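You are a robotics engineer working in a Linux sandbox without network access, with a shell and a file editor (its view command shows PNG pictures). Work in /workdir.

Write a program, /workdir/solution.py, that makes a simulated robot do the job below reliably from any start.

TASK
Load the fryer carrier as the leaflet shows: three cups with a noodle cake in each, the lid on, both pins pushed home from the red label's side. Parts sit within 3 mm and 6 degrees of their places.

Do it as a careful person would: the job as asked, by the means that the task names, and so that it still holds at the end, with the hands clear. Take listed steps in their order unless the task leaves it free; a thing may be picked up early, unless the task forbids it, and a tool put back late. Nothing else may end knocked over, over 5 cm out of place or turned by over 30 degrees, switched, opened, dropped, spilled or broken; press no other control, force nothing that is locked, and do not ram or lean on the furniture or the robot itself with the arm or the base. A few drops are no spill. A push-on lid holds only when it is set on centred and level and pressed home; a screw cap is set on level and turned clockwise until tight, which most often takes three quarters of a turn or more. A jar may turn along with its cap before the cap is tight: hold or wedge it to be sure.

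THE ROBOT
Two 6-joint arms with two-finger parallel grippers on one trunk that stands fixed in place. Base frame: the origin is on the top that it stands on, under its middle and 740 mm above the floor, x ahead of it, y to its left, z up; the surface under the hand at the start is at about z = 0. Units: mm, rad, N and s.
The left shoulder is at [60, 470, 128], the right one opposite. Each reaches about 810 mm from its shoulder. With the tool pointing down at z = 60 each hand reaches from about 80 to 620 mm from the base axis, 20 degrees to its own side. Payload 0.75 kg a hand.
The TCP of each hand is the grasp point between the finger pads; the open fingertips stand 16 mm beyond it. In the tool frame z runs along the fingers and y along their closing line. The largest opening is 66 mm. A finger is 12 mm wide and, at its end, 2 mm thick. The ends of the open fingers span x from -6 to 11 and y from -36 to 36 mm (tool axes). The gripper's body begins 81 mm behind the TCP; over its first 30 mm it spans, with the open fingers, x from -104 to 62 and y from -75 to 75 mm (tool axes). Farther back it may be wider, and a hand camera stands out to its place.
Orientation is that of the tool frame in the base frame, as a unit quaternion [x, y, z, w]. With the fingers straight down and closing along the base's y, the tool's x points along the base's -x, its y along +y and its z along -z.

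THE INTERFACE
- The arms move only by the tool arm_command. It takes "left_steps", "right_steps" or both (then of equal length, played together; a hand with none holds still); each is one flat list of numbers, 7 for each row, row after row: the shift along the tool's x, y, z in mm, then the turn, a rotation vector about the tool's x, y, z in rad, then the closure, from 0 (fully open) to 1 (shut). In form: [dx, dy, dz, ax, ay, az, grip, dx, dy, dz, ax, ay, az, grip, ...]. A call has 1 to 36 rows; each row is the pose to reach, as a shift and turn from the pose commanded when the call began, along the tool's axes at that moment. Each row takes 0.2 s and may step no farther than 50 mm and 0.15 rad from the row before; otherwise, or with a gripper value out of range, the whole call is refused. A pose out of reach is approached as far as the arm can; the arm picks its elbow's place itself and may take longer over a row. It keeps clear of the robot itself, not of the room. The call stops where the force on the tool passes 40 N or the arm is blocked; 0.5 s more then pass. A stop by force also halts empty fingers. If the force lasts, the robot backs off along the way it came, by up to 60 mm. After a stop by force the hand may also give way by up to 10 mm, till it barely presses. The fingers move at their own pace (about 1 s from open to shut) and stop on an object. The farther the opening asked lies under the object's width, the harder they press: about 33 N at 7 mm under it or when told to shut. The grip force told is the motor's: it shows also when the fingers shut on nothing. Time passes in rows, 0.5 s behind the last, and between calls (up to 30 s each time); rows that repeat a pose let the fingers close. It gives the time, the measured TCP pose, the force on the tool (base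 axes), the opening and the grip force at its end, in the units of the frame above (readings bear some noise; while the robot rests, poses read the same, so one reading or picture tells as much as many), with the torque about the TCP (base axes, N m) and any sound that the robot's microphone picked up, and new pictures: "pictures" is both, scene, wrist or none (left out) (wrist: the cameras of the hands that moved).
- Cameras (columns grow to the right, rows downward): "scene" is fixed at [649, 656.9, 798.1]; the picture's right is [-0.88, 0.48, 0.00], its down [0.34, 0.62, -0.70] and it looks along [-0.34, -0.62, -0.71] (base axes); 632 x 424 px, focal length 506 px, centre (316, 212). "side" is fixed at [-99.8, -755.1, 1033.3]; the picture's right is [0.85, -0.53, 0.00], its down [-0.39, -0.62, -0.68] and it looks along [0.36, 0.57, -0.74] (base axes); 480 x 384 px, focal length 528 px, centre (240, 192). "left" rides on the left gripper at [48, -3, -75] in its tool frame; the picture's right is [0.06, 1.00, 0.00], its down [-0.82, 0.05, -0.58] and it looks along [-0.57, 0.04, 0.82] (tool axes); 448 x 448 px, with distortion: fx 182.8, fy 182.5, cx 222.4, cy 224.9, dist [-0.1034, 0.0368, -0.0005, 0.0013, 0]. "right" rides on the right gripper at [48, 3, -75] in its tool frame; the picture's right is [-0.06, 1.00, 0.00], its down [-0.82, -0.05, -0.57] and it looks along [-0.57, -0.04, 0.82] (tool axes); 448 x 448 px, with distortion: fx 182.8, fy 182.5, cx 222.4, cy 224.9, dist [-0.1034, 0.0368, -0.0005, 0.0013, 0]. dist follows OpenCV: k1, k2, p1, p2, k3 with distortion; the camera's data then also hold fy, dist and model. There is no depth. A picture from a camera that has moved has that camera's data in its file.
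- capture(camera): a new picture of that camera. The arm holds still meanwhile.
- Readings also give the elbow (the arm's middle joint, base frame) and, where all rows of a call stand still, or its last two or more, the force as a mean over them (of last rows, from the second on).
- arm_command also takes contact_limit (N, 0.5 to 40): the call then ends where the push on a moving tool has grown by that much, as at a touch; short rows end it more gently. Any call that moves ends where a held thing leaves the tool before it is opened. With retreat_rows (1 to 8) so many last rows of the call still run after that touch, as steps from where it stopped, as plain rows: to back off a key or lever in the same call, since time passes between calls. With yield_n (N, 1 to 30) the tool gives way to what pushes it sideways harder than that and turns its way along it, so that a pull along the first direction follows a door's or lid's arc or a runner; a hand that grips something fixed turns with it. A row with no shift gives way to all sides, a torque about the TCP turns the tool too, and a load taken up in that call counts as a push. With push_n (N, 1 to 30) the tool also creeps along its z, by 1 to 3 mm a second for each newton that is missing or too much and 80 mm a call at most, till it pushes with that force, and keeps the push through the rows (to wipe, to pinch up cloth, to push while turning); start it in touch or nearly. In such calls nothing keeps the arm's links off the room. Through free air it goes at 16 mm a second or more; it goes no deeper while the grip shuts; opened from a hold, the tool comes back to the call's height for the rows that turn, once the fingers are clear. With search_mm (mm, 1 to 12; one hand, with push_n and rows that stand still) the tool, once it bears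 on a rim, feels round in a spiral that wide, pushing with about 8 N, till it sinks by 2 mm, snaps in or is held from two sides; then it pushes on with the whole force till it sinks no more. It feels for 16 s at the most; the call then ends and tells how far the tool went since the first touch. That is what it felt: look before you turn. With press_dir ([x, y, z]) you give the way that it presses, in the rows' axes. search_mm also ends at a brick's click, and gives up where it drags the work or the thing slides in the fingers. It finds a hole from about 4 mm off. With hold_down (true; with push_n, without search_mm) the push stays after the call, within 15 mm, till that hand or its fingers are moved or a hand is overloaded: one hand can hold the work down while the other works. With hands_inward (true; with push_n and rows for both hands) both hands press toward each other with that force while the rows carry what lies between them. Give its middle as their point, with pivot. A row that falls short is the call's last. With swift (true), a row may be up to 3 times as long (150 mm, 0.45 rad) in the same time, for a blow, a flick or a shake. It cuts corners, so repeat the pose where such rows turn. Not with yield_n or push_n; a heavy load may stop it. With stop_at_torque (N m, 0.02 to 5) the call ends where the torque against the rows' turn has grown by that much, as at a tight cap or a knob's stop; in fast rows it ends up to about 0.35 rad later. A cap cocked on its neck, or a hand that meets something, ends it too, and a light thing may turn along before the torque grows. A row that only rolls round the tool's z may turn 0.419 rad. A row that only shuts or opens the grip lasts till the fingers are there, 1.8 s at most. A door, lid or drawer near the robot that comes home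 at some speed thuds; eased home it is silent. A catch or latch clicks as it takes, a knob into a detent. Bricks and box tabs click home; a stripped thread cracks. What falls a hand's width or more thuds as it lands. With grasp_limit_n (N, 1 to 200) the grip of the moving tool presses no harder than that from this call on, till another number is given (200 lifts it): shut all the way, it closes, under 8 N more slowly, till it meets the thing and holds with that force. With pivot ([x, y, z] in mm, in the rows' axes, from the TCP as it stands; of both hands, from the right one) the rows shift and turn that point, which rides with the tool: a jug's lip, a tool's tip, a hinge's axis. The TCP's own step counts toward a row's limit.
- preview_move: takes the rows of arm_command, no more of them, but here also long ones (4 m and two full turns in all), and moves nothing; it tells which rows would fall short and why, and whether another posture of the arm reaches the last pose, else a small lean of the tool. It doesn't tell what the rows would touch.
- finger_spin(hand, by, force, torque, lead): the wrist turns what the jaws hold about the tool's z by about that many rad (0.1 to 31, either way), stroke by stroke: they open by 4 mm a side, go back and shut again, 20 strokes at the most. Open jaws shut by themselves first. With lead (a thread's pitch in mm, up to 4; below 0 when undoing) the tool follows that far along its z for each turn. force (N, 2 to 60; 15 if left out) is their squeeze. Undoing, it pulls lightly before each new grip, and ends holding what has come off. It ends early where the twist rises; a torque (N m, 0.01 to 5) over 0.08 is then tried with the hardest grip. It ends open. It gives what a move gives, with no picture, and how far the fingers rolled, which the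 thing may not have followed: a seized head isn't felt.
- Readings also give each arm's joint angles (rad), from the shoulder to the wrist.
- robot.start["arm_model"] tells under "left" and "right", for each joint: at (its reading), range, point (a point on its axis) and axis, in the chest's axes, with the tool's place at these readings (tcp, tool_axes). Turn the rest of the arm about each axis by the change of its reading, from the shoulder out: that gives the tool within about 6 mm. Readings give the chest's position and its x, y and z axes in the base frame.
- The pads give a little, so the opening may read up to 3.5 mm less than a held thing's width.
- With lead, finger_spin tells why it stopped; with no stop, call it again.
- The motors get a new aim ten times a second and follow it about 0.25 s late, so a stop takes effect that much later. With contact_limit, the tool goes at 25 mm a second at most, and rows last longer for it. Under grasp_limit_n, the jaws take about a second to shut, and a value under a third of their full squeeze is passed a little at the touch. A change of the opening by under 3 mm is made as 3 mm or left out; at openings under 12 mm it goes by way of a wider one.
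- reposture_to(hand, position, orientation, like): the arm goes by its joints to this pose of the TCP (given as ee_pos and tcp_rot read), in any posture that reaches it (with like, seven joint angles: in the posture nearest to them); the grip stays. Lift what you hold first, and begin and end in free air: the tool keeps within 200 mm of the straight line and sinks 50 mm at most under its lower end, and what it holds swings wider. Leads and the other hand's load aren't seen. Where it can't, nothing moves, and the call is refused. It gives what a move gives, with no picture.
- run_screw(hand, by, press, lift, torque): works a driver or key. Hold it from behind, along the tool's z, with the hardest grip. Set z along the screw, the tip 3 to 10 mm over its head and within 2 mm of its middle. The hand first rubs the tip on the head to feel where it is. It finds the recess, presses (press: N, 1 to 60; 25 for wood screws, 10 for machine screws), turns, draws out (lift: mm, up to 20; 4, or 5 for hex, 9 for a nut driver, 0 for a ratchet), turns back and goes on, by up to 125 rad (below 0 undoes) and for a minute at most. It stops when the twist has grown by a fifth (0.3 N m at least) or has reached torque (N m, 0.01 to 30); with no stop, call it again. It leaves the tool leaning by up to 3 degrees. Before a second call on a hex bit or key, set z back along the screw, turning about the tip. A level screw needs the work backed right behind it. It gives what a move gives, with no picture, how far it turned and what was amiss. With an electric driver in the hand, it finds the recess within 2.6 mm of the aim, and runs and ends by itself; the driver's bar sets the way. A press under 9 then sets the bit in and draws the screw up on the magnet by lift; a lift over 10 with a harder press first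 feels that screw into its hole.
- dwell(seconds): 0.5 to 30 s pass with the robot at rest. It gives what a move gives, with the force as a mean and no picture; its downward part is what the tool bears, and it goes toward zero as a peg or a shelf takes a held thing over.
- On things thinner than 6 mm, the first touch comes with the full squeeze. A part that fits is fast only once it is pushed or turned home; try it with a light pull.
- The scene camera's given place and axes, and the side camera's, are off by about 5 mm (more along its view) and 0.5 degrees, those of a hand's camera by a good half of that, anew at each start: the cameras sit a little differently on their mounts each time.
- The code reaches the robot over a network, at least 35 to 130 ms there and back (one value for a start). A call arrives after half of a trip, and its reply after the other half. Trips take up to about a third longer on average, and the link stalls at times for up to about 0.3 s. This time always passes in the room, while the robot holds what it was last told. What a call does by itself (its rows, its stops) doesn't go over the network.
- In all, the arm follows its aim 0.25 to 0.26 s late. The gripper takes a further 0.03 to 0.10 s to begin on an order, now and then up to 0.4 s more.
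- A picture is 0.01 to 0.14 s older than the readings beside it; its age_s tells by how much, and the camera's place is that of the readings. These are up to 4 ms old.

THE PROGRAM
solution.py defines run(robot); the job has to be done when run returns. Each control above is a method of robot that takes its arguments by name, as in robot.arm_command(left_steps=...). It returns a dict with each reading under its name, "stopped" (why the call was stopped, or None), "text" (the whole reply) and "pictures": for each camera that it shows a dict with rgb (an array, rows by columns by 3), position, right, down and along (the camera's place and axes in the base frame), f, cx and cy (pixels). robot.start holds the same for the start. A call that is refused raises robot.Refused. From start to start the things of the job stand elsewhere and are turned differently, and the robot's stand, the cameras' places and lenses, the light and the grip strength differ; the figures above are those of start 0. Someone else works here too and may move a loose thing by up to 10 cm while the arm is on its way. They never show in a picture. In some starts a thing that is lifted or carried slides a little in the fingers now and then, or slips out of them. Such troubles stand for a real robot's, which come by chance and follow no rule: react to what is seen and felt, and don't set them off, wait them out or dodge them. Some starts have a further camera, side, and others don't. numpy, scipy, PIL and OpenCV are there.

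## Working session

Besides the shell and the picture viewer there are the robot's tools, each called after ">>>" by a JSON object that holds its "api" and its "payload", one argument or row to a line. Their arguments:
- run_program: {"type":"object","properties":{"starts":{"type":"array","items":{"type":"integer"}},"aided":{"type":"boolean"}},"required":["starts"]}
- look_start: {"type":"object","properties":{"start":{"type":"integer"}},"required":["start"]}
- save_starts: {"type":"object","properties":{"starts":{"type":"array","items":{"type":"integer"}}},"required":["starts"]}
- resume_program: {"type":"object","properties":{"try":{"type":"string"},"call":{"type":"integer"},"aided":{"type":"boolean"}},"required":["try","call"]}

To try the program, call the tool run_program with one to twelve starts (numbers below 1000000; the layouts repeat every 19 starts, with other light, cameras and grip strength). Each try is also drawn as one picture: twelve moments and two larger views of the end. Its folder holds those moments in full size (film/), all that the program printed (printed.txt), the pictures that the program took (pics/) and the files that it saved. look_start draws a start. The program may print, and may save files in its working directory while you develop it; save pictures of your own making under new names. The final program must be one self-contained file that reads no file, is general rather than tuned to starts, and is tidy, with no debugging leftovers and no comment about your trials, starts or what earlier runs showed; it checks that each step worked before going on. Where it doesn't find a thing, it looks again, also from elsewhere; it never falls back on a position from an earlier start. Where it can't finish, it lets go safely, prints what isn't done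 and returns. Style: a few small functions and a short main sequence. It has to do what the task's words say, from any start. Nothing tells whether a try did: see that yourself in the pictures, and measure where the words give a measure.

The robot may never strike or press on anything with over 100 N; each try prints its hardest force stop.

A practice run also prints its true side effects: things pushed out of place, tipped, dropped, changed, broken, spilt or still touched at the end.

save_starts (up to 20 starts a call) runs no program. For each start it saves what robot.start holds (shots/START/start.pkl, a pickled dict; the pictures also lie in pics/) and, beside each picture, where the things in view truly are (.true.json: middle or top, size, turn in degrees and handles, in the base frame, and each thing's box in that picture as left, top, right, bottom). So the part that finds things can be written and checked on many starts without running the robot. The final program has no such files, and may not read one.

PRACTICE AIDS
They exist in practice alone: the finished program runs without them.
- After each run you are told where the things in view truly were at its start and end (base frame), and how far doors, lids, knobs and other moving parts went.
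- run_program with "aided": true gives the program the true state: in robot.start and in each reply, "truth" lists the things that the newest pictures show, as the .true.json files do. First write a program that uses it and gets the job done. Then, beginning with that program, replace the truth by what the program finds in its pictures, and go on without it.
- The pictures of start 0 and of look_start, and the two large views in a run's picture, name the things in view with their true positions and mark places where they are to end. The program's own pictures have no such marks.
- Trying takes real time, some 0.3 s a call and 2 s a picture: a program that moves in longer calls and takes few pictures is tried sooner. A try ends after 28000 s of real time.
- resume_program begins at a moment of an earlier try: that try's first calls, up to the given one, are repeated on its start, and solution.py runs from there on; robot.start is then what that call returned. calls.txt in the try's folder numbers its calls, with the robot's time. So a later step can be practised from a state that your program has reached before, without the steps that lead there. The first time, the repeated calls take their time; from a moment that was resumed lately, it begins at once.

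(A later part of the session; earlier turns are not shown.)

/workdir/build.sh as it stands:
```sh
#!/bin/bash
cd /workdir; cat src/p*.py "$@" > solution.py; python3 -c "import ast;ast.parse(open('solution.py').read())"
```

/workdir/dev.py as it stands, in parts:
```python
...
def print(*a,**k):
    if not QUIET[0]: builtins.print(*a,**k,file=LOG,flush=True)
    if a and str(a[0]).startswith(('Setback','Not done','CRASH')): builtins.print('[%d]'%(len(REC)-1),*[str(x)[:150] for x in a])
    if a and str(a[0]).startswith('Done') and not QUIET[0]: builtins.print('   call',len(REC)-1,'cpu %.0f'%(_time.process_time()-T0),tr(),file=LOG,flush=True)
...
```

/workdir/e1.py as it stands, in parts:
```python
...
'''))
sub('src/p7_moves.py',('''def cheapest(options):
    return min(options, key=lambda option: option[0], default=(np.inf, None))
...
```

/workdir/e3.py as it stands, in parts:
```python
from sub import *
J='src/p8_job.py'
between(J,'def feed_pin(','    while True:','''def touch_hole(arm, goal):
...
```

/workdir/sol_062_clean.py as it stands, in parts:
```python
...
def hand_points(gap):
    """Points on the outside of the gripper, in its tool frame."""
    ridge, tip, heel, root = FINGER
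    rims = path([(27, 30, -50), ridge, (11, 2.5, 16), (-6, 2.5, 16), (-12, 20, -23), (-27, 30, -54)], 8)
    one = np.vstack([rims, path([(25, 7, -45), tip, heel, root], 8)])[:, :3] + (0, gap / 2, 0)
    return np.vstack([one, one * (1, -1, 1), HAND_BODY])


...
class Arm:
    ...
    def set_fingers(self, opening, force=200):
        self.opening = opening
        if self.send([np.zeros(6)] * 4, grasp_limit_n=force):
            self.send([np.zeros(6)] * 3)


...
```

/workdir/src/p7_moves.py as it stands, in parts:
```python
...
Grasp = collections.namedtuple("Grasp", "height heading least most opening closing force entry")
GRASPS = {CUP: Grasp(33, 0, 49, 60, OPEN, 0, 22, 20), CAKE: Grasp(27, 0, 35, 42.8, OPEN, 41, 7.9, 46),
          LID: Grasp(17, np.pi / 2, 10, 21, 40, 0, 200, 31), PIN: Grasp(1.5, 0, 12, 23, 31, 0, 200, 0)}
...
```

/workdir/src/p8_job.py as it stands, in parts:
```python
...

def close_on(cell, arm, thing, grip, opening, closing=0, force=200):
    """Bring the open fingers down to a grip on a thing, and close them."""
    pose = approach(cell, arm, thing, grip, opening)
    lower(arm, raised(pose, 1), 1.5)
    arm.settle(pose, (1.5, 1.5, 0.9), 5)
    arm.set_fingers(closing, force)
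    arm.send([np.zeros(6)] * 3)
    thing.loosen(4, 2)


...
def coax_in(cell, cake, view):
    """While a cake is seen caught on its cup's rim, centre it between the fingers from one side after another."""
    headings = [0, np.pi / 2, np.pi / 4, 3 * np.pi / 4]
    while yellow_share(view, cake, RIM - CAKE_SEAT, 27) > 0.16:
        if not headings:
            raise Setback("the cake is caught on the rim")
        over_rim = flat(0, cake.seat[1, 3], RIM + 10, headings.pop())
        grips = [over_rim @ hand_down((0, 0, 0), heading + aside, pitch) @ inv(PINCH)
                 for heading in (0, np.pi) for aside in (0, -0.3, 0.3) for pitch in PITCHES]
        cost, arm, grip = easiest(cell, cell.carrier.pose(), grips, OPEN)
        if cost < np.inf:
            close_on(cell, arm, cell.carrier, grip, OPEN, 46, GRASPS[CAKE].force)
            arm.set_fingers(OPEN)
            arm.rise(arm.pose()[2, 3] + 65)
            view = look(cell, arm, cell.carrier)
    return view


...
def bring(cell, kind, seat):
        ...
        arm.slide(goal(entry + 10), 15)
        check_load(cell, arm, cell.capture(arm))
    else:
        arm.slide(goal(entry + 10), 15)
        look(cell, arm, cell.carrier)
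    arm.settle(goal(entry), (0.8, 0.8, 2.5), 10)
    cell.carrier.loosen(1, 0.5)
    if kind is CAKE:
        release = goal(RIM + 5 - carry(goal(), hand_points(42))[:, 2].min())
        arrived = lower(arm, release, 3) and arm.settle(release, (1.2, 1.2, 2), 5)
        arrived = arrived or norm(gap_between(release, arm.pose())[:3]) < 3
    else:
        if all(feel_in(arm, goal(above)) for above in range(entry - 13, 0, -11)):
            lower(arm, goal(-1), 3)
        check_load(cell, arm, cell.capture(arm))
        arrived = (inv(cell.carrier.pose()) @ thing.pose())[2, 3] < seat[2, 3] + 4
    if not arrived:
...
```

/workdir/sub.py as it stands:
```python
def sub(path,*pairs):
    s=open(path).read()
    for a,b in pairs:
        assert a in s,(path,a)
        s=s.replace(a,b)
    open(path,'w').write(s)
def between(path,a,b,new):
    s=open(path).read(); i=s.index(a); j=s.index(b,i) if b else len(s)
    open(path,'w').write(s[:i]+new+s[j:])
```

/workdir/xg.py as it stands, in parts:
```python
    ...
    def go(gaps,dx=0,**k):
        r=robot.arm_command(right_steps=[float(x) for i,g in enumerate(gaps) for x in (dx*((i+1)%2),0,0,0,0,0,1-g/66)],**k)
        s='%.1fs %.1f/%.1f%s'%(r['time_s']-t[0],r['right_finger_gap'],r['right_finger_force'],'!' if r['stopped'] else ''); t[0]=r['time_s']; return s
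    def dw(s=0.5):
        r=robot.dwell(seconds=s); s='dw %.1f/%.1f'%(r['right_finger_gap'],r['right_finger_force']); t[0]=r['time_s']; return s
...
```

>>> {"api": "resume_program", "payload": {
  "try": "064_start227",
  "call": 161
}}

```text
start 227: the program ran to its end; ended at 471 s after 157 calls; force stops 0; side effects: carrier cake broken; picture: runs/076_start227/film.png
truly, at the start (base frame, mm): fryer carrier middle [435.0, 32.0, 43.0], turned -89.0 degrees; perforated steel cup middle [438.0, 353.0, 23.0], turned -130.0 degrees; small noodle cake middle [141.0, -204.0, 22.0], turned -84.0 degrees; perforated steel cup middle [306.0, 371.0, 23.0], turned 105.0 degrees; small noodle cake middle [213.0, -272.0, 22.0], turned -44.0 degrees; perforated steel cup middle [157.0, 345.0, 23.0], turned 29.0 degrees; small noodle cake middle [270.0, -191.0, 22.0], turned -4.0 degrees; carrier lid middle [385.0, 255.0, 16.0], turned 176.0 degrees; brass locking pin middle [227.0, 142.0, 9.0], turned 149.0 degrees; brass locking pin middle [501.0, -226.0, 9.0], turned -120.0 degrees; leaflet middle [675.0, -246.0, 133.0], turned -90.0 degrees; white cake dish middle [209.0, -234.0, 8.0], turned -84.0 degrees
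truly, at the end (base frame, mm): fryer carrier middle [436.0, 31.0, 43.0], turned -89.0 degrees; perforated steel cup middle [363.0, -38.0, 31.0], turned -175.0 degrees; small noodle cake middle [141.0, -204.0, 22.0], turned -84.0 degrees; perforated steel cup middle [362.0, 30.0, 31.0], turned 76.0 degrees; small noodle cake middle [213.0, -272.0, 22.0], turned -44.0 degrees; perforated steel cup middle [361.0, 98.0, 31.0], turned -136.0 degrees; small noodle cake middle [275.0, -187.0, 22.0], turned -11.0 degrees; carrier lid middle [385.0, 255.0, 16.0], turned 176.0 degrees; brass locking pin middle [227.0, 142.0, 9.0], turned 149.0 degrees; brass locking pin middle [501.0, -226.0, 9.0], turned -120.0 degrees; white cake dish middle [209.0, -234.0, 8.0], turned -84.0 degrees; leaflet middle [675.0, -246.0, 133.0], turned -90.0 degrees
1.0s 44.1/0.8 1.3s 44.1/0.1! | 40.3/1.8 39.7/0.0! 40.0/0.9 40.0/0.3 = 40.0/0.8 w41.8
0.9s 43.8/0.1 1.0s 43.8/0.0 | 40.3/1.6 40.0/0.9! 40.0/0.6 40.0/0.8 = 40.0/0.8 w41.8
1.0s 44.1/0.0 1.0s 44.1/0.1 | 40.3/8.2 40.0/0.9! 40.0/1.0 40.0/0.2 = 40.0/1.0 w42.2
0.8s 44.1/0.0 1.0s 44.1/0.0 | 39.7/0.7! 39.7/1.2 39.7/0.7 39.7/0.7 = 39.7/0.8 w41.3
0.8s 43.8/0.0 1.0s 43.8/0.0 | 39.7/1.2! 40.3/1.2 40.3/0.9 40.3/0.6 = 40.3/0.5 w41.3
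0.9s 44.4/0.0 1.0s 44.4/0.0 | 40.0/1.1! 39.7/0.5 39.7/0.6 39.7/0.6 = 39.7/0.8 w41.5
0.9s 43.8/0.1 1.0s 43.8/0.1 | 40.0/0.7! 40.0/0.7 40.0/0.9 40.0/0.0 = 40.0/0.4 w40.8
0.8s 44.1/0.1 1.0s 44.1/0.2 | 40.0/0.1! 40.3/0.9 40.3/0.9 40.3/0.6 = 40.3/0.8 w41.9
0.9s 44.4/0.0 1.0s 44.4/0.0 | 39.4/1.1! 40.0/1.3 40.0/1.2 40.0/1.1 = 40.0/0.6 w41.3
0.9s 43.8/0.0 1.0s 43.8/0.0 | 40.0/1.5! 40.0/0.5 40.0/0.2 40.0/0.5 = 40.0/0.4 w40.9
1.0s 44.1/0.0 1.0s 44.1/0.0 | 40.3/0.3! 33.6/10.3 40.6/0.6 39.7/0.8 = 39.7/0.7 w41.2
1.0s 43.8/0.0 0.9s 43.8/0.1 | 40.0/0.3! 40.0/0.6 40.0/0.6 40.0/0.7 = 40.0/0.7 w41.6
```

```bash
cd /workdir && cat > xg.txt <<'EOF'
print(' | '.join(go([38],grasp_limit_n=200)[5:]+' '+go([38]*3)[5:]+go([66])[:0] for _ in range(1)))
dw(30)
print(go([47]),go([44]),dw(),dw(),dw(),go([66]))
EOF
```

```text
(no output)
```

>>> {"api": "resume_program", "payload": {
  "try": "064_start227",
  "call": 161
}}

```text
start 227: the program ran to its end; ended at 353 s after 10 calls; force stops 0; side effects: none; picture: runs/077_start227/film.png
truly, at the start (base frame, mm): fryer carrier middle [435.0, 32.0, 43.0], turned -89.0 degrees; perforated steel cup middle [438.0, 353.0, 23.0], turned -130.0 degrees; small noodle cake middle [141.0, -204.0, 22.0], turned -84.0 degrees; perforated steel cup middle [306.0, 371.0, 23.0], turned 105.0 degrees; small noodle cake middle [213.0, -272.0, 22.0], turned -44.0 degrees; perforated steel cup middle [157.0, 345.0, 23.0], turned 29.0 degrees; small noodle cake middle [270.0, -191.0, 22.0], turned -4.0 degrees; carrier lid middle [385.0, 255.0, 16.0], turned 176.0 degrees; brass locking pin middle [227.0, 142.0, 9.0], turned 149.0 degrees; brass locking pin middle [501.0, -226.0, 9.0], turned -120.0 degrees; leaflet middle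 [675.0, -246.0, 133.0], turned -90.0 degrees; white cake dish middle [209.0, -234.0, 8.0], turned -84.0 degrees
truly, at the end (base frame, mm): fryer carrier middle [436.0, 31.0, 43.0], turned -89.0 degrees; perforated steel cup middle [363.0, -38.0, 31.0], turned -175.0 degrees; small noodle cake middle [141.0, -204.0, 22.0], turned -84.0 degrees; perforated steel cup middle [362.0, 30.0, 31.0], turned 76.0 degrees; small noodle cake middle [213.0, -272.0, 22.0], turned -44.0 degrees; perforated steel cup middle [361.0, 98.0, 31.0], turned -136.0 degrees; small noodle cake middle [269.0, -189.0, 22.0], turned -4.0 degrees; carrier lid middle [385.0, 255.0, 16.0], turned 176.0 degrees; brass locking pin middle [227.0, 142.0, 9.0], turned 149.0 degrees; brass locking pin middle [501.0, -226.0, 9.0], turned -120.0 degrees; white cake dish middle [209.0, -234.0, 8.0], turned -84.0 degrees; leaflet middle [675.0, -246.0, 133.0], turned -90.0 degrees
39.1/4.2 38.9/3.4
0.9s 47.0/0.4 0.8s 44.4/1.1 dw 44.1/0.7 dw 44.1/0.2 dw 44.1/0.5 1.0s 66.1/0.1
```

```bash
cd /workdir && cat > xg.txt <<'EOF'
print(' | '.join(go([38],grasp_limit_n=200)[:]+' '+go([38]*3)[5:]+go([66])[:0] for _ in range(50)))
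dw(30)
print(go([47]),go([44]),dw(),dw(),dw(),go([66]))
EOF
```

```text
(no output)
```

>>> {"api": "resume_program", "payload": {
  "try": "064_start227",
  "call": 161
}}

```text
start 227: the program ran to its end; ended at 526 s after 157 calls; force stops 0; side effects: none; picture: runs/078_start227/film.png
truly, at the start (base frame, mm): fryer carrier middle [435.0, 32.0, 43.0], turned -89.0 degrees; perforated steel cup middle [438.0, 353.0, 23.0], turned -130.0 degrees; small noodle cake middle [141.0, -204.0, 22.0], turned -84.0 degrees; perforated steel cup middle [306.0, 371.0, 23.0], turned 105.0 degrees; small noodle cake middle [213.0, -272.0, 22.0], turned -44.0 degrees; perforated steel cup middle [157.0, 345.0, 23.0], turned 29.0 degrees; small noodle cake middle [270.0, -191.0, 22.0], turned -4.0 degrees; carrier lid middle [385.0, 255.0, 16.0], turned 176.0 degrees; brass locking pin middle [227.0, 142.0, 9.0], turned 149.0 degrees; brass locking pin middle [501.0, -226.0, 9.0], turned -120.0 degrees; leaflet middle [675.0, -246.0, 133.0], turned -90.0 degrees; white cake dish middle [209.0, -234.0, 8.0], turned -84.0 degrees
truly, at the end (base frame, mm): fryer carrier middle [436.0, 31.0, 43.0], turned -89.0 degrees; perforated steel cup middle [363.0, -38.0, 31.0], turned -175.0 degrees; small noodle cake middle [140.0, -204.0, 22.0], turned -84.0 degrees; perforated steel cup middle [362.0, 30.0, 31.0], turned 76.0 degrees; small noodle cake middle [213.0, -272.0, 22.0], turned -44.0 degrees; perforated steel cup middle [361.0, 98.0, 31.0], turned -136.0 degrees; small noodle cake middle [269.0, -188.0, 22.0], turned -5.0 degrees; carrier lid middle [385.0, 255.0, 16.0], turned 176.0 degrees; brass locking pin middle [227.0,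 142.0, 9.0], turned 149.0 degrees; brass locking pin middle [501.0, -226.0, 9.0], turned -120.0 degrees; white cake dish middle [209.0, -234.0, 8.0], turned -84.0 degrees; leaflet middle [675.0, -246.0, 133.0], turned -90.0 degrees
1.1s 39.1/4.2 38.9/3.4 | 1.2s 38.9/3.4 38.9/3.1 | 1.2s 38.9/3.1 38.9/2.9 | 1.2s 38.9/3.6 38.9/3.3 | 1.2s 38.9/3.3 38.9/2.9 | 1.2s 38.9/3.1 38.9/3.7 | 1.2s 39.1/3.2 38.9/3.4 | 1.2s 38.9/3.2 38.9/3.6 | 1.1s 38.9/3.6 38.9/3.6 | 1.2s 38.9/3.3 38.9/3.6 | 1.1s 38.9/3.4 38.9/3.3 | 1.2s 39.1/3.5 38.9/3.4 | 1.6s 38.9/3.0 38.9/3.0 | 1.4s 39.1/3.3 38.9/2.9 | 1.2s 39.1/3.4 38.9/3.4 | 1.2s 38.9/3.7 38.9/3.8 | 1.2s 38.9/3.5 38.9/3.3 | 1.2s 39.1/3.6 38.9/3.0 | 1.1s 39.1/3.4 38.9/3.0 | 1.1s 38.9/3.0 38.9/3.4 | 1.1s 38.9/3.6 38.9/3.5 | 1.2s 38.9/3.2 38.9/3.2 | 1.6s 38.9/3.1 38.9/2.7 | 1.2s 38.9/3.4 38.9/4.2 | 1.2s 38.9/3.4 38.9/3.1 | 1.2s 38.9/3.0 38.9/3.4 | 1.2s 38.9/3.1 38.9/2.9 | 1.2s 38.9/4.0 38.9/3.3 | 1.1s 38.9/3.1 38.9/3.4 | 1.1s 38.9/3.5 38.9/3.3 | 1.1s 38.9/3.9 38.9/2.5 | 1.2s 38.9/3.3 38.9/3.4 | 1.2s 38.9/3.7 38.6/3.3 | 1.2s 38.9/3.3 38.6/3.3 | 1.2s 38.9/3.5 38.9/3.7 | 1.2s 38.9/3.6 38.9/3.4 | 1.1s 38.9/3.7 38.6/3.5 | 1.1s 38.9/3.5 38.6/3.1 | 1.1s 38.9/3.7 38.6/3.4 | 1.2s 38.9/3.4 38.6/3.2 | 1.2s 38.9/3.8 38.6/3.1 | 1.2s 38.9/3.4 38.9/3.7 | 1.2s 38.9/3.5 38.6/3.7 | 1.2s 38.9/3.4 38.6/2.9 | 1.1s 38.9/3.7 38.6/2.8 | 1.2s 38.9/3.7 38.6/3.2 | 1.2s 38.9/3.4 38.6/3.3 | 1.2s 38.9/3.7 38.6/3.1 | 1.2s 38.9/2.9 38.9/3.3 | 1.2s 38.9/3.6 38.9/3.4
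1.0s 47.0/0.1 0.8s 44.4/1.3 dw 44.1/0.6 dw 44.1/0.4 dw 44.1/0.4 1.1s 66.1/0.0
```

```bash
cd /workdir && cat > xg.txt <<'EOF'
for g in (37,36,35,38.5,39):
    print(g,' | '.join(go([g],grasp_limit_n=200)[5:]+' '+go([g]*3)[5:]+go([66])[:0] for _ in range(6)),go([g]),dw(30),go([66]))
    dw(10)
    print('   probe',go([47]),go([44]),dw(),dw(),dw(),go([66]))
EOF
```

```text
(no output)
```

>>> {"api": "resume_program", "payload": {
  "try": "064_start227",
  "call": 161
}}

```text
start 227: the program ran to its end; ended at 675 s after 140 calls; force stops 0; side effects: carrier cake broken; picture: runs/079_start227/film.png
truly, at the start (base frame, mm): fryer carrier middle [435.0, 32.0, 43.0], turned -89.0 degrees; perforated steel cup middle [438.0, 353.0, 23.0], turned -130.0 degrees; small noodle cake middle [141.0, -204.0, 22.0], turned -84.0 degrees; perforated steel cup middle [306.0, 371.0, 23.0], turned 105.0 degrees; small noodle cake middle [213.0, -272.0, 22.0], turned -44.0 degrees; perforated steel cup middle [157.0, 345.0, 23.0], turned 29.0 degrees; small noodle cake middle [270.0, -191.0, 22.0], turned -4.0 degrees; carrier lid middle [385.0, 255.0, 16.0], turned 176.0 degrees; brass locking pin middle [227.0, 142.0, 9.0], turned 149.0 degrees; brass locking pin middle [501.0, -226.0, 9.0], turned -120.0 degrees; leaflet middle [675.0, -246.0, 133.0], turned -90.0 degrees; white cake dish middle [209.0, -234.0, 8.0], turned -84.0 degrees
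truly, at the end (base frame, mm): fryer carrier middle [436.0, 31.0, 43.0], turned -89.0 degrees; perforated steel cup middle [363.0, -38.0, 31.0], turned -175.0 degrees; small noodle cake middle [141.0, -204.0, 22.0], turned -84.0 degrees; perforated steel cup middle [362.0, 30.0, 31.0], turned 76.0 degrees; small noodle cake middle [213.0, -272.0, 22.0], turned -44.0 degrees; perforated steel cup middle [361.0, 98.0, 31.0], turned -136.0 degrees; small noodle cake middle [272.0, -186.0, 22.0], turned -10.0 degrees; carrier lid middle [385.0, 255.0, 16.0], turned 176.0 degrees; brass locking pin middle [227.0, 142.0, 9.0], turned 149.0 degrees; brass locking pin middle [501.0, -226.0, 9.0], turned -120.0 degrees; white cake dish middle [209.0, -234.0, 8.0], turned -84.0 degrees; leaflet middle [675.0, -246.0, 133.0], turned -90.0 degrees
37 38.3/4.9 38.3/4.1 | 38.3/4.0 38.3/3.8 | 38.3/3.7 38.3/3.5 | 38.3/4.1 38.3/3.9 | 38.3/4.7 38.3/4.1 | 38.3/4.2 38.3/4.1 1.2s 38.6/4.8 dw 38.3/4.2 1.1s 66.1/0.1
   probe 1.0s 47.0/0.1 1.2s 44.1/0.4 dw 44.1/0.5 dw 44.1/0.9 dw 44.1/0.7 1.1s 66.1/0.1
36 36.5/0.9! 36.0/0.4 | 35.7/0.4! 35.7/0.5 | 36.0/1.0 36.0/0.8! | 36.2/0.2! 36.0/8.1 | 36.2/1.9 36.2/1.1 | 36.2/0.2! 36.2/1.1 1.8s 36.2/0.1! dw 36.0/0.8 1.2s 65.8/0.1
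   probe 1.0s 47.0/0.0 1.3s 43.8/0.1 dw 43.8/0.1 dw 43.8/0.0 dw 43.8/0.1 1.1s 65.8/0.2
35 35.4/1.5 35.1/1.1 | 34.8/2.2 34.5/1.4! | 34.2/1.3! 34.2/1.1 | 34.8/0.4! 35.7/2.0 | 35.1/1.4 35.1/0.9! | 34.2/1.4! 34.2/1.3 1.4s 34.5/1.2! dw 34.5/0.5 1.2s 66.1/0.0
   probe 1.1s 47.0/0.0 0.8s 44.1/0.0 dw 44.1/0.1 dw 44.1/0.1 dw 44.1/0.0 1.2s 66.1/0.0
38.5 38.0/0.1 38.0/0.1 | 38.0/0.0 38.0/0.1 | 38.0/0.1 38.0/0.1 | 38.0/0.1 38.0/0.1 | 38.0/0.1 38.0/0.0 | 38.0/0.1 38.0/0.0 1.2s 38.0/0.1 dw 38.0/0.1 1.1s 66.1/0.0
   probe 1.0s 47.0/0.1 1.3s 44.1/0.1 dw 44.1/0.1 dw 44.1/0.1 dw 44.1/0.1 1.1s 66.1/0.1
39 38.9/0.1 38.9/0.0 | 38.9/0.0 38.9/0.1 | 38.9/0.0 38.9/0.0 | 38.9/0.0 38.9/0.0 | 38.9/0.0 38.9/0.1 | 38.9/0.1 38.9/0.0 1.2s 38.9/0.1 dw 38.9/0.0 1.2s 66.1/0.0
   probe 1.0s 47.0/0.1 1.2s 44.1/0.1 dw 44.1/0.1 dw 44.1/0.0 dw 44.1/0.1 1.2s 66.1/0.1
```

```bash
cd /workdir && cat > xg.txt <<'EOF'
for g in (38.5,39,39.5,40,40.5):
    print(g,' | '.join(go([g],grasp_limit_n=200)+' '+go([g]*3)[5:]+go([66])[:0] for _ in range(10)))
    print('   probe',go([38]),dw(),dw(),dw(),go([66]))
EOF
cat cs2.py; cat fg.py; cat dev.py
```

```text
import glob,re,pickle,numpy as np,sys
rows=[]
for d in sorted(sum([glob.glob('runs/'+p) for p in sys.argv[1:]],[])):
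    try: L=open(d+'/log.txt').read().split('\n'); R=pickle.load(open(d+'/rec.pkl','rb'))
    except: continue
    for i,l in enumerate(L):
        m=re.match(r'  load \[(\d+)\] (\w+) ref',l)
        if not m: continue
        k=int(m[1]); side=R[k][1]['camera']; r=R[k-1][2]
        pick=[x for x in L[:i] if x.startswith('PICK')][-1]
        out='ok'
        for x in L[i+1:]:
            if x.startswith(('Done','PICK','  OFF')): break
            if x.startswith('Setback'): out=x[9:70]; break
        nxt=[R[j][2].get(side+'_finger_gap') for j in range(k+1,k+4)]; nf=[R[j][2].get(side+'_finger_force') for j in range(k+1,k+4)]
        rows.append((d[5:],k,m[2],side,re.search(r'pitch (\S+)',pick)[1],r[side+'_finger_gap'],r[side+'_finger_force'],nxt,nf,out))
pickle.dump(rows,open('cs2.pkl','wb'))
for kind in('cup','cake','lid','pin'):
    K=[r for r in rows if r[2]==kind]; print(kind,len(K),'left',sum('left the' in r[-1] or 'held' in r[-1] for r in K),'slipped',sum('slipped' in r[-1] for r in K))
for r in rows:
    if r[2]=='cake' and r[-1]!='ok': print(*r[:2],*r[3:-1],r[-1][:45])
K=[r for r in rows if r[2]=='cake' and r[-1]=='ok']
print(np.percentile([r[5] for r in K],[0,10,50,90,100]),np.percentile([r[6] for r in K],[0,10,50,90,100]),np.percentile([r[8][1] for r in K if r[8][1] is not None],[0,10,50,90,100]))
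print(np.unique([r[4] for r in K],return_counts=True))
import sys,pickle,numpy as np
R=pickle.load(open(f'/workdir/runs/{sys.argv[1]}/rec.pkl','rb'))
for k in range(int(sys.argv[2]),int(sys.argv[3])+1):
    n,x,r=R[k]
    if n=='arm_command':
        s='left' if 'left_steps' in x else 'right'; g=66*(1-x[s+'_steps'][-1])
        if g<60 and (r[s+'_ee_pos'][2]<80 or 'grasp_limit_n' in x): print(k,s[0],len(x[s+'_steps'])//7,'%.1f'%g,x.get('grasp_limit_n',''),'%.1f'%(r['time_s']-R[k-1][2].get('time_s',0)),r[s+'_ee_pos'],r[s+'_finger_gap'],r[s+'_finger_force'],r[s+'_force'],(r['stopped'] or '')[:20])
# ---- development aids
import pickle, time as _time, builtins, sys, os, inspect
REC=[]; OVER=[0]; QUIET=[False]; MOVES=[]; CAMS={}; TRUTH=[None]; CELL=[None]
LOG=open('log.txt','w'); T0=_time.process_time()
def print(*a,**k):
    if not QUIET[0]: builtins.print(*a,**k,file=LOG,flush=True)
    if a and str(a[0]).startswith(('Setback','Not done','CRASH')): builtins.print('[%d]'%(len(REC)-1),*[str(x)[:150] for x in a])
    if a and str(a[0]).startswith('Done') and not QUIET[0]: builtins.print('   call',len(REC)-1,'cpu %.0f'%(_time.process_time()-T0),tr(),file=LOG,flush=True)
def tr(): return ' '.join('%s(%d,%d,%d|%d,%d)'%(t['name'][-4:].strip(),*t['centre'],t['yaw'],t['tilt']) for t in TRUTH[0] or [] if t['centre'][2]>24 and 'leaf' not in t['name'])
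class Tap:
    def __init__(s,robot):
        s.robot=robot; s.start=robot.start; s.Refused=robot.Refused; s.n=0; s.pre=[]
        if robot.start.get('time_s',1)>0.01 and os.path.exists('/workdir/resume.txt'):
            run,n=open('/workdir/resume.txt').read().split()
            s.pre=pickle.load(open(f'/workdir/runs/{run}/rec.pkl','rb'))[:int(n)+1]; s.start=s.pre[0][2]
        if os.path.exists('/workdir/restart.txt'): s.start=pickle.load(open('/workdir/shots/%s/start.pkl'%open('/workdir/restart.txt').read().strip(),'rb'))
        REC.append(('start',{},s.start)); TRUTH[0]=s.start.get('truth')
    def __getattr__(s,name):
        f=getattr(s.robot,name)
        def call(**k):
            s.n+=1; QUIET[0]=s.n<len(s.pre)
            if QUIET[0]: assert s.pre[s.n][0]==name,('desync',s.n)
            r=s.pre[s.n][2] if QUIET[0] else f(**k); REC.append((name,k,r))
            if r.get('truth') and r.get('pictures'): TRUTH[0]=r['truth']
            x=[l[:200] for l in r['text'].split('\n') if not l.startswith(('left_','right_','chest','time','truth','left joints','right joints','pictures','stops so far','taken'))]
            if x or r['stopped']: print('   [%d]'%s.n,x or r['stopped'])
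            return r
        return call
np.set_printoptions(precision=1,suppress=True,linewidth=200)
def show(e): return '%s %s'%(np.round(e[:3],1),np.round(np.degrees(e[3:]),1))
_follow=Arm.follow
def follow_logged(self,course):
    q0,p0=self.joints,self.play.copy()
    try: _follow(self,course)
    finally: MOVES.append((len(REC)-1,self.side,q0,p0,np.array(course),self.joints,self.softness(self.joints)))
Arm.follow=follow_logged
_settle=Arm.settle
def settle_logged(self,pose,*a,**k):
    n=len(REC); r=_settle(self,pose,*a,**k); print('  settle',r,len(REC)-n,show(gap_between(self.pose(),pose))); return r
Arm.settle=settle_logged
_fing=Arm.set_fingers
def fing_logged(self,o,*a):
    _fing(self,o,*a)
    if o==0 or abs(self.gap-o)>2: print('  fingers [%d]'%(len(REC)-1),self.side,o,self.gap,self.cell.reply[self.side+'_finger_force'])
Arm.set_fingers=fing_logged
_lower=lower
def lower(arm,pose,*a):
    n=len(REC); r=_lower(arm,pose,*a); print('  lower [%d]'%(len(REC)-1),r,len(REC)-n,show(gap_between(arm.pose(),pose)),arm.cell.reply[arm.side+'_force']); return r
_feel=feel_in
def feel_in(arm,pose):
    n=len(REC); r=_feel(arm,pose); print('  feel [%d]'%(len(REC)-1),r,len(REC)-n,show(gap_between(arm.pose(),pose)),arm.cell.reply[arm.side+'_force']); return r
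_feed=feed_pin
def feed_pin(cell,arm,y,roll,lift):
    r=_feed(cell,arm,y,roll,lift); print('  feed [%d]'%(len(REC)-1),lift,'%.1f'%r); return r
_across=look_across
def look_across(cell,arm):
    p=arm.load.pose(); _across(cell,arm); q=arm.load.pose(); T=[t for t in TRUTH[0] or [] if 'pin' in t['name'] and norm(t['centre']-p[:3,3])<30]
    print('  across [%d]'%(len(REC)-1),'z,slope %.1f %.1f -> %.1f %.1f'%(carry(p,(17,0,0))[2],np.degrees(p[2,0]),carry(q,(17,0,0))[2],np.degrees(q[2,0])),[(t['centre'][2],t['tilt']) for t in T])
_chk=check_load
def check_load(cell,arm,view,*a):
    g=arm.grasped; _chk(cell,arm,view,*a); e=step_of(inv(PINCH)@arm.load.seat@inv(g)@PINCH)
    print('  load [%d]'%(len(REC)-1),arm.load.kind.name,'ref' if a else 'TURNED' if g is not arm.grasped else '',show(e))
_ys=yellow_share
def yellow_share(view,cake,*a):
    r=_ys(view,cake,*a); print('  yellow',len(a),'%.2f'%r); return r
def entry_truth(arm,tag):
    if not (arm.load and arm.load.kind in (CAKE,CUP) and TRUTH[0]): return
    cell=arm.cell; cell.robot.capture(camera=arm.side); p=carry(arm.load.pose(),(0,0,18 if arm.load.kind is CAKE else 23)); C=cell.carrier.pose()
    near=lambda w:min([t for t in TRUTH[0] if w in t['name']],key=lambda t:norm((t['centre']-p)[:2]),default=None)
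    y=min(WELLS,key=lambda y:norm((carry(C,(0,y,0))-p)[:2])); me=near('noodle' if arm.load.kind is CAKE else 'cup')
    if not me or not near('fryer') or not near('cup'): return
    well=carry(truth_pose(near('fryer'))[1],(0,y,0)); tgt=np.array(near('cup')['centre']) if arm.load.kind is CAKE else well
    ty=arm.pose()[:2,1]; ty/=norm(ty); M=np.array([[-ty[1],ty[0]],ty])
    print('  ENTRY',tag,arm.load.kind.name,arm.side,'%.2f'%np.arccos(-arm.pose()[2,2]),*['%.1f'%v for v in (*M@(p-carry(C,(0,y,0)))[:2],*M@(me['centre']-tgt)[:2],*M@(tgt-well)[:2],me['centre'][2]-p[2],me['tilt'])])
def settle_entry(self,pose,*a,**k):
    r=settle_logged(self,pose,*a,**k)
    if a[1:]==(10,): entry_truth(self,'a')
    return r
Arm.settle=settle_entry
_oc=off_centre
def off_centre(cell,view,cup):
    r=_oc(cell,view,cup); p=carry(cup.pose(),(0,0,23))
    T=[min([t for t in TRUTH[0] or [] if x in t['name']],key=lambda t:norm(t['centre']-p),default={'centre':p})['centre'] for x in ('noodle','cup')]
    print('  OFF [%d]'%(len(REC)-1),'%.1f'%norm(r),(cup.pose()[:3,:3]@r)[:2],np.subtract(*T)[:2]); return r
_pe=pin_effort
def pin_effort(cell,posts,shift):
    r=_pe(cell,posts,shift); print('  pin_effort',shift,'%.1f'%r); return r
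_pick=pick
def pick(cell,plan):
    g=plan.thing.pose()@plan.grip
    print('PICK [%d]'%(len(REC)-1),plan.thing.kind.name,plan.way.arm.side,'cost %.1f'%plan.cost,g[:3,3],'pitch %.2f'%np.arccos(-g[2,2]),plan.way.arm.solve(g)); return _pick(cell,plan)
_capture=Cell.capture
def capture_logged(self,c):
    v=_capture(self,c); v.call=len(REC)-1; return v
Cell.capture=capture_logged
_fit=View.fit
def fit_logged(self,outline_at,layer,guess,cov):
    f=_fit(self,outline_at,layer,guess,cov)
    fr=sys._getframe(1); th=fr.f_locals.get('thing'); name=th.kind.name if th else '-'
    cam=self.camera(); OVER[0]+=1; call=getattr(self,'call',0); CAMS[call]=cam
    print('  fit %d [%d] %s %s %.2f len %d moved %s at %s'%(OVER[0],call,fr.f_code.co_name[:4],name,f.score,f.length,show(gap_between(cam@f.pose,cam@guess)),np.round((cam@f.pose)[:3,3],1)))
    if QUIET[0]: return f
    im=cv2.resize(self.picture['rgb'],None,fx=2,fy=2,interpolation=cv2.INTER_CUBIC)
    o=outline_at(f.pose); X=carry(f.pose,o[:,:3])
    for u in self.project(X[self.shows(X)]): cv2.circle(im,tuple(int(v) for v in np.round(u*2+.5)),1,(255,0,255),-1)
    cv2.putText(im,'%d %s %.2f'%(OVER[0],name,f.score),(5,25),0,.8,(255,255,0),2)
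    os.makedirs('ov',exist_ok=True); cv2.imwrite('ov/%03d.jpg'%OVER[0],im[:700,:,::-1] if self.arm else im[:,:,::-1],[1,80])
    return f
View.fit=fit_logged
def truth_pose(t):
    n=t['name']; c=np.array(t['centre']); a=np.radians(t['yaw'])
    if 'fryer' in n: return CARRIER,flat(c[0],c[1],0,a+np.pi/2)@flat(-74.5,0)
    if 'cup' in n: return CUP,flat(c[0],c[1],c[2]-23)
    if 'noodle' in n: return CAKE,flat(c[0],c[1],c[2]-18)
    if 'lid' in n: return LID,flat(c[0],c[1],c[2]-15.5,a+np.pi/2)
    if 'pin' in n: return PIN,flat(c[0],c[1],c[2],a+np.pi/2)@flat(-17,0)
    if 'dish' in n: return DISH,flat(c[0],c[1],0,a+np.pi/2)
    if 'leaflet' in n: return LEAFLET,flat(c[0],c[1],0,a+np.pi/2)
    return None,None
if os.path.exists('/workdir/stub_identify'):
    def identify(cell,views,kinds=None):
        T=[t for v in views for t in REC[v.call][2].get('truth',[])]
        for t in T[::-1]:
            k,p=truth_pose(t)
            free=[x for x in cell.things if x.kind is k and not x.found]
            if k in kinds and free and p[2,3]<12 and all(norm((o.pose()-p)[:2,3])>20 for o in cell.known(k)): free[0].put(p,4,3)
_confirm=confirm
def confirm(cell,views,thing,pose):
    q=QUIET[0]; QUIET[0]=q or thing.dropped
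    r=_confirm(cell,views,thing,pose); QUIET[0]=q; T=[truth_pose(t) for v in views for t in REC[v.call][2].get('truth',[])] if len(REC)>1 else []
    e=min([(norm((thing.pose()-p)[:2,3]),np.degrees(yaw_of(thing.pose()@inv(p)))) for k,p in T if k is thing.kind],default=(-1,0))
    print('CONFIRM [%d]'%(len(REC)-1),thing.kind.name,thing.found,'sure' if r else '',pose[:2,3],thing.pose()[:2,3],'%.0f'%np.degrees(yaw_of(thing.pose())),'err %.1f %.0f'%e if thing.found else '','tilt %.1f'%thing.tilt); return r
_lo=looks_open
def looks_open(*a):
    r=_lo(*a); r and print('  open',a[2]>0,'%.1f'%r); return r
def tip(arm,tag):
    if arm.load and arm.load.kind is PIN and arm.cell.other(arm).bracing:
        P=inv(arm.cell.carrier.pose())@arm.load.pose(); t=carry(P,(PIN_TIP,0,0)); t=t-(-8,np.sign(t[1])*112,HOLE)
        if abs(t[2])<11: print('  TIP [%d]'%(len(REC)-1),tag,t,np.degrees(P[1:3,0]),arm.cell.carrier.pose()[:3,:3].T@arm.cell.reply[arm.side+'_force'])
def follow_tip(self,c): follow_logged(self,c); tip(self,sys._getframe(2).f_code.co_name[:6])
Arm.follow=follow_tip
_run=run
if os.path.exists('/workdir/restart.txt'):
    _ready=get_ready
    def get_ready(cell): cell.reply=cell.robot.dwell(seconds=.5); _ready(cell)
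_cell=Cell.__init__
def cell_init(self,r): _cell(self,r); CELL[0]=self
Cell.__init__=cell_init
def run(robot):
    try: _run(Tap(robot))
    except Exception:
        import traceback; print('CRASH',traceback.format_exc().strip().split('\n')[-1]); print(traceback.format_exc())
    finally:
        import resource; print('rss',resource.getrusage(0).ru_maxrss//1024)
        pickle.dump(REC,open('rec.pkl','wb')); pickle.dump((MOVES,CAMS,CELL[0].belief.state),open('moves.pkl','wb'))
if os.path.exists('/workdir/survey_only'):
    def _run(robot):
        cell=Cell(robot)
        for arm in cell.arms: find_fingers(cell, arm, View(robot.start["pictures"][arm.side], arm))
        get_ready(cell)
```

>>> {"api": "resume_program", "payload": {
  "try": "064_start227",
  "call": 161
}}

```text
start 227: the program ran to its end; ended at 525 s after 175 calls; force stops 0; side effects: carrier cake broken; picture: runs/080_start227/film.png
truly, at the start (base frame, mm): fryer carrier middle [435.0, 32.0, 43.0], turned -89.0 degrees; perforated steel cup middle [438.0, 353.0, 23.0], turned -130.0 degrees; small noodle cake middle [141.0, -204.0, 22.0], turned -84.0 degrees; perforated steel cup middle [306.0, 371.0, 23.0], turned 105.0 degrees; small noodle cake middle [213.0, -272.0, 22.0], turned -44.0 degrees; perforated steel cup middle [157.0, 345.0, 23.0], turned 29.0 degrees; small noodle cake middle [270.0, -191.0, 22.0], turned -4.0 degrees; carrier lid middle [385.0, 255.0, 16.0], turned 176.0 degrees; brass locking pin middle [227.0, 142.0, 9.0], turned 149.0 degrees; brass locking pin middle [501.0, -226.0, 9.0], turned -120.0 degrees; leaflet middle [675.0, -246.0, 133.0], turned -90.0 degrees; white cake dish middle [209.0, -234.0, 8.0], turned -84.0 degrees
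truly, at the end (base frame, mm): fryer carrier middle [436.0, 31.0, 43.0], turned -89.0 degrees; perforated steel cup middle [363.0, -38.0, 31.0], turned -175.0 degrees; small noodle cake middle [141.0, -204.0, 22.0], turned -84.0 degrees; perforated steel cup middle [362.0, 30.0, 31.0], turned 76.0 degrees; small noodle cake middle [213.0, -272.0, 22.0], turned -44.0 degrees; perforated steel cup middle [361.0, 98.0, 31.0], turned -136.0 degrees; small noodle cake middle [272.0, -188.0, 22.0], turned -12.0 degrees; carrier lid middle [385.0, 255.0, 16.0], turned 176.0 degrees; brass locking pin middle [227.0, 142.0, 9.0], turned 149.0 degrees; brass locking pin middle [501.0, -226.0, 9.0], turned -120.0 degrees; white cake dish middle [209.0, -234.0, 8.0], turned -84.0 degrees; leaflet middle [675.0, -246.0, 133.0], turned -90.0 degrees
38.5 1.1s 39.1/4.2 38.9/3.4 | 1.8s 36.8/5.2! 36.8/4.6 | 1.9s 38.3/0.4! 38.3/0.5 | 1.2s 38.3/1.5 38.3/0.5! | 2.0s 38.3/0.9! 38.3/0.9 | 1.9s 38.3/0.8! 38.3/1.5 | 1.2s 38.3/1.5 38.3/2.1! | 2.0s 38.3/1.5! 38.3/1.6 | 1.9s 38.3/0.9! 38.3/1.2 | 1.9s 38.3/1.4! 38.3/1.0
   probe 1.5s 38.3/1.7 dw 38.3/1.8 dw 38.3/1.2 dw 38.3/0.8 1.2s 66.1/0.0
39 1.4s 39.1/1.0 39.1/0.7 | 1.2s 39.4/0.9 39.4/0.8 | 1.1s 39.4/1.4 39.4/1.2 | 1.1s 39.4/0.8 39.4/0.6 | 1.1s 39.1/0.7 39.4/1.0 | 1.2s 39.4/0.7 39.4/0.5 | 1.2s 39.1/0.8 39.1/0.4! | 1.0s 39.4/0.4 39.1/0.4 | 1.2s 39.4/1.1 39.1/1.1 | 1.5s 39.1/0.2 39.1/1.0
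   probe 1.1s 38.3/1.6 dw 38.3/1.0 dw 38.3/0.6 dw 38.3/0.8 1.1s 66.1/0.0
39.5 1.3s 39.4/0.9! 39.4/1.3 | 1.3s 39.4/1.1! 39.4/0.9 | 1.4s 39.4/0.4! 39.4/1.4 | 1.4s 39.4/1.0! 39.4/1.2 | 1.4s 39.4/1.0! 39.4/1.2 | 1.3s 39.4/1.3! 39.1/0.9 | 1.3s 39.4/0.4! 39.4/1.2 | 1.3s 39.4/0.9! 39.4/1.1 | 1.3s 39.4/0.9! 39.1/1.1 | 1.3s 39.4/1.0! 39.1/1.1
   probe 1.1s 38.3/1.6 dw 38.3/1.0 dw 38.3/0.6 dw 38.3/0.9 1.2s 66.1/0.0
40 1.2s 40.3/0.2 40.0/1.2 | 1.2s 40.3/0.8 40.3/0.7 | 1.2s 40.0/0.7 40.3/0.6 | 1.2s 40.3/0.4 40.3/0.1 | 1.2s 40.3/1.0 40.3/0.9 | 1.2s 40.3/1.2 40.3/1.0 | 1.1s 40.3/1.5 40.3/0.8 | 1.2s 40.3/1.1 40.3/1.1 | 1.0s 40.3/0.2 40.3/0.0 | 1.2s 40.3/0.7 40.3/0.6
   probe 1.2s 38.3/0.9 dw 38.3/1.1 dw 38.3/0.8 dw 38.3/1.0 1.2s 66.1/0.0
40.5 1.2s 40.9/0.0 40.9/0.1 | 1.1s 40.9/0.0 40.9/0.0 | 1.2s 40.9/0.1 40.9/0.1 | 1.0s 40.9/0.0 40.9/0.0 | 1.2s 40.9/0.1 40.9/0.1 | 1.2s 40.9/0.1 40.9/0.0 | 1.1s 40.9/0.1 40.9/0.1 | 1.1s 40.9/0.0 40.9/0.1 | 1.1s 40.9/0.1 40.9/0.1 | 1.2s 40.9/0.0 40.9/0.1
   probe 1.2s 38.3/0.9 dw 38.3/0.6 dw 38.3/1.2 dw 38.3/0.9 1.1s 66.1/0.0
```

```bash
cd /workdir && cat > xg.txt <<'EOF'
for g in (43,42):
    print(g,' | '.join(go([g]*4,grasp_limit_n=200)[5:]+' '+go([g]*3)[5:]+go([66])[:0] for _ in range(30)))
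    print('   probe',go([44]),dw(),dw(),dw(),dw(),dw(),go([66]))
print('   probe',go([38]),dw(),dw(),dw(),go([66]))
EOF
```

```text
(no output)
```

>>> {"api": "resume_program", "payload": {
  "try": "064_start227",
  "call": 161
}}

```text
start 227: the program ran to its end; ended at 580 s after 199 calls; force stops 0; side effects: none; picture: runs/081_start227/film.png
truly, at the start (base frame, mm): fryer carrier middle [435.0, 32.0, 43.0], turned -89.0 degrees; perforated steel cup middle [438.0, 353.0, 23.0], turned -130.0 degrees; small noodle cake middle [141.0, -204.0, 22.0], turned -84.0 degrees; perforated steel cup middle [306.0, 371.0, 23.0], turned 105.0 degrees; small noodle cake middle [213.0, -272.0, 22.0], turned -44.0 degrees; perforated steel cup middle [157.0, 345.0, 23.0], turned 29.0 degrees; small noodle cake middle [270.0, -191.0, 22.0], turned -4.0 degrees; carrier lid middle [385.0, 255.0, 16.0], turned 176.0 degrees; brass locking pin middle [227.0, 142.0, 9.0], turned 149.0 degrees; brass locking pin middle [501.0, -226.0, 9.0], turned -120.0 degrees; leaflet middle [675.0, -246.0, 133.0], turned -90.0 degrees; white cake dish middle [209.0, -234.0, 8.0], turned -84.0 degrees
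truly, at the end (base frame, mm): fryer carrier middle [436.0, 31.0, 43.0], turned -89.0 degrees; perforated steel cup middle [363.0, -38.0, 31.0], turned -175.0 degrees; small noodle cake middle [140.0, -204.0, 22.0], turned -84.0 degrees; perforated steel cup middle [362.0, 30.0, 31.0], turned 76.0 degrees; small noodle cake middle [213.0, -272.0, 22.0], turned -44.0 degrees; perforated steel cup middle [361.0, 98.0, 31.0], turned -136.0 degrees; small noodle cake middle [270.0, -188.0, 22.0], turned -11.0 degrees; carrier lid middle [385.0, 255.0, 16.0], turned 176.0 degrees; brass locking pin middle [227.0, 142.0, 9.0], turned 149.0 degrees; brass locking pin middle [501.0, -226.0, 9.0], turned -120.0 degrees; white cake dish middle [209.0, -235.0, 8.0], turned -84.0 degrees; leaflet middle [675.0, -246.0, 133.0], turned -90.0 degrees
43 43.2/1.5 43.2/1.0 | 43.2/0.9 43.2/1.1 | 43.2/0.2 43.2/0.6 | 43.2/0.8 43.2/0.7 | 43.2/0.7 43.2/0.6 | 43.2/0.6 43.2/1.4 | 43.2/0.6 43.2/0.8 | 43.2/1.2 43.2/0.8 | 43.2/0.2 43.2/1.0 | 43.2/0.8 43.2/0.6 | 43.2/1.0 43.2/0.7 | 43.2/0.1 43.2/1.0 | 43.2/1.1 43.2/0.6 | 43.2/0.7 43.2/1.1 | 43.2/0.6 43.2/0.9 | 43.2/1.0 43.2/0.6 | 43.2/0.7 43.2/0.7 | 43.2/0.8 43.2/0.7 | 43.2/0.7 43.2/1.1 | 43.2/1.5 43.2/0.8 | 43.2/0.9 43.2/1.1 | 43.2/0.7 43.2/0.8 | 43.2/1.1 43.2/0.3 | 43.2/0.8 43.2/1.1 | 43.2/0.8 43.2/0.9 | 43.2/0.9 43.2/1.0 | 43.2/1.6 43.2/1.1 | 43.2/1.5 43.2/0.6 | 43.2/0.6 43.2/1.1 | 43.2/1.1 43.2/1.0
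   probe 1.0s 44.4/0.3 dw 44.1/1.3 dw 44.1/1.0 dw 44.1/0.2 dw 44.1/0.4 dw 44.1/0.1 1.2s 66.1/0.0
42 41.2/1.4! 41.2/1.7 | 41.8/0.4! 41.8/0.8 | 42.0/0.7! 42.0/0.5 | 42.3/0.2! 42.3/0.2 | 40.3/1.3 40.3/0.9 | 40.3/0.5 40.3/1.2 | 40.3/1.3 40.3/0.6 | 40.3/1.2 40.3/1.4 | 40.3/1.4 40.3/1.2 | 40.3/1.2! 40.3/1.6 | 40.3/1.7 40.3/0.8 | 40.3/1.1 40.3/0.7 | 40.3/0.9 40.3/1.3 | 40.3/1.2 40.3/0.9 | 40.3/0.7 40.3/1.0 | 40.3/0.9 40.3/1.6 | 40.3/0.9 40.3/1.6 | 40.3/0.8 40.3/1.5 | 40.3/1.5 40.3/1.0 | 40.3/1.8 40.3/1.2 | 40.3/1.5 40.3/1.2 | 40.3/1.3 40.3/1.6 | 40.3/1.0 40.3/1.7 | 40.3/1.0 40.3/1.0 | 40.3/0.9 40.3/1.2 | 40.3/0.7 40.3/1.0 | 40.3/1.1 40.3/0.5 | 40.3/1.2 40.3/0.9 | 40.3/1.5 40.3/0.8 | 40.3/0.5 40.3/0.6
   probe 1.1s 44.1/0.0 dw 44.1/0.1 dw 44.1/0.0 dw 44.1/0.0 dw 44.1/0.1 dw 44.1/0.0 1.1s 66.1/0.0
   probe 1.2s 38.9/2.9 dw 38.6/1.5 dw 38.6/1.8 dw 38.6/2.3 1.2s 65.5/0.0
```

```bash
cd /workdir && python3 - <<'EOF'
from sub import sub
sub('src/p7_moves.py',("CAKE: Grasp(27, 0, 35, 42.8, OPEN, 41, 7.9, 46)","CAKE: Grasp(27, 0, 35, 44.3, OPEN, 43, 200, 46)"))
sub('src/p8_job.py',("def close_on(cell, arm, thing, grip, opening, closing=0, force=200):","def close_on(cell, arm, thing, grip, opening, closing=0):"),
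 ("    arm.set_fingers(closing, force)\n","    arm.set_fingers(closing)\n"),
 ("OPEN, 46, GRASPS[CAKE].force)","OPEN, 46)"),
 ("hand_points(42))","hand_points(GRASPS[CAKE].closing))"))
EOF
grep -n "hand_points" src/*.py; ./build.sh dev.py; ls *.txt
```

```text
src/p1_shapes.py:177:def hand_points(gap):
src/p4_arm.py:65:        hand = carry(tool, hand_points(round(gap)))
src/p8_job.py:162:        release = goal(RIM + 5 - carry(goal(), hand_points(GRASPS[CAKE].closing))[:, 2].min())
d062.txt
log.txt
o1.txt
o2.txt
xg.txt
```

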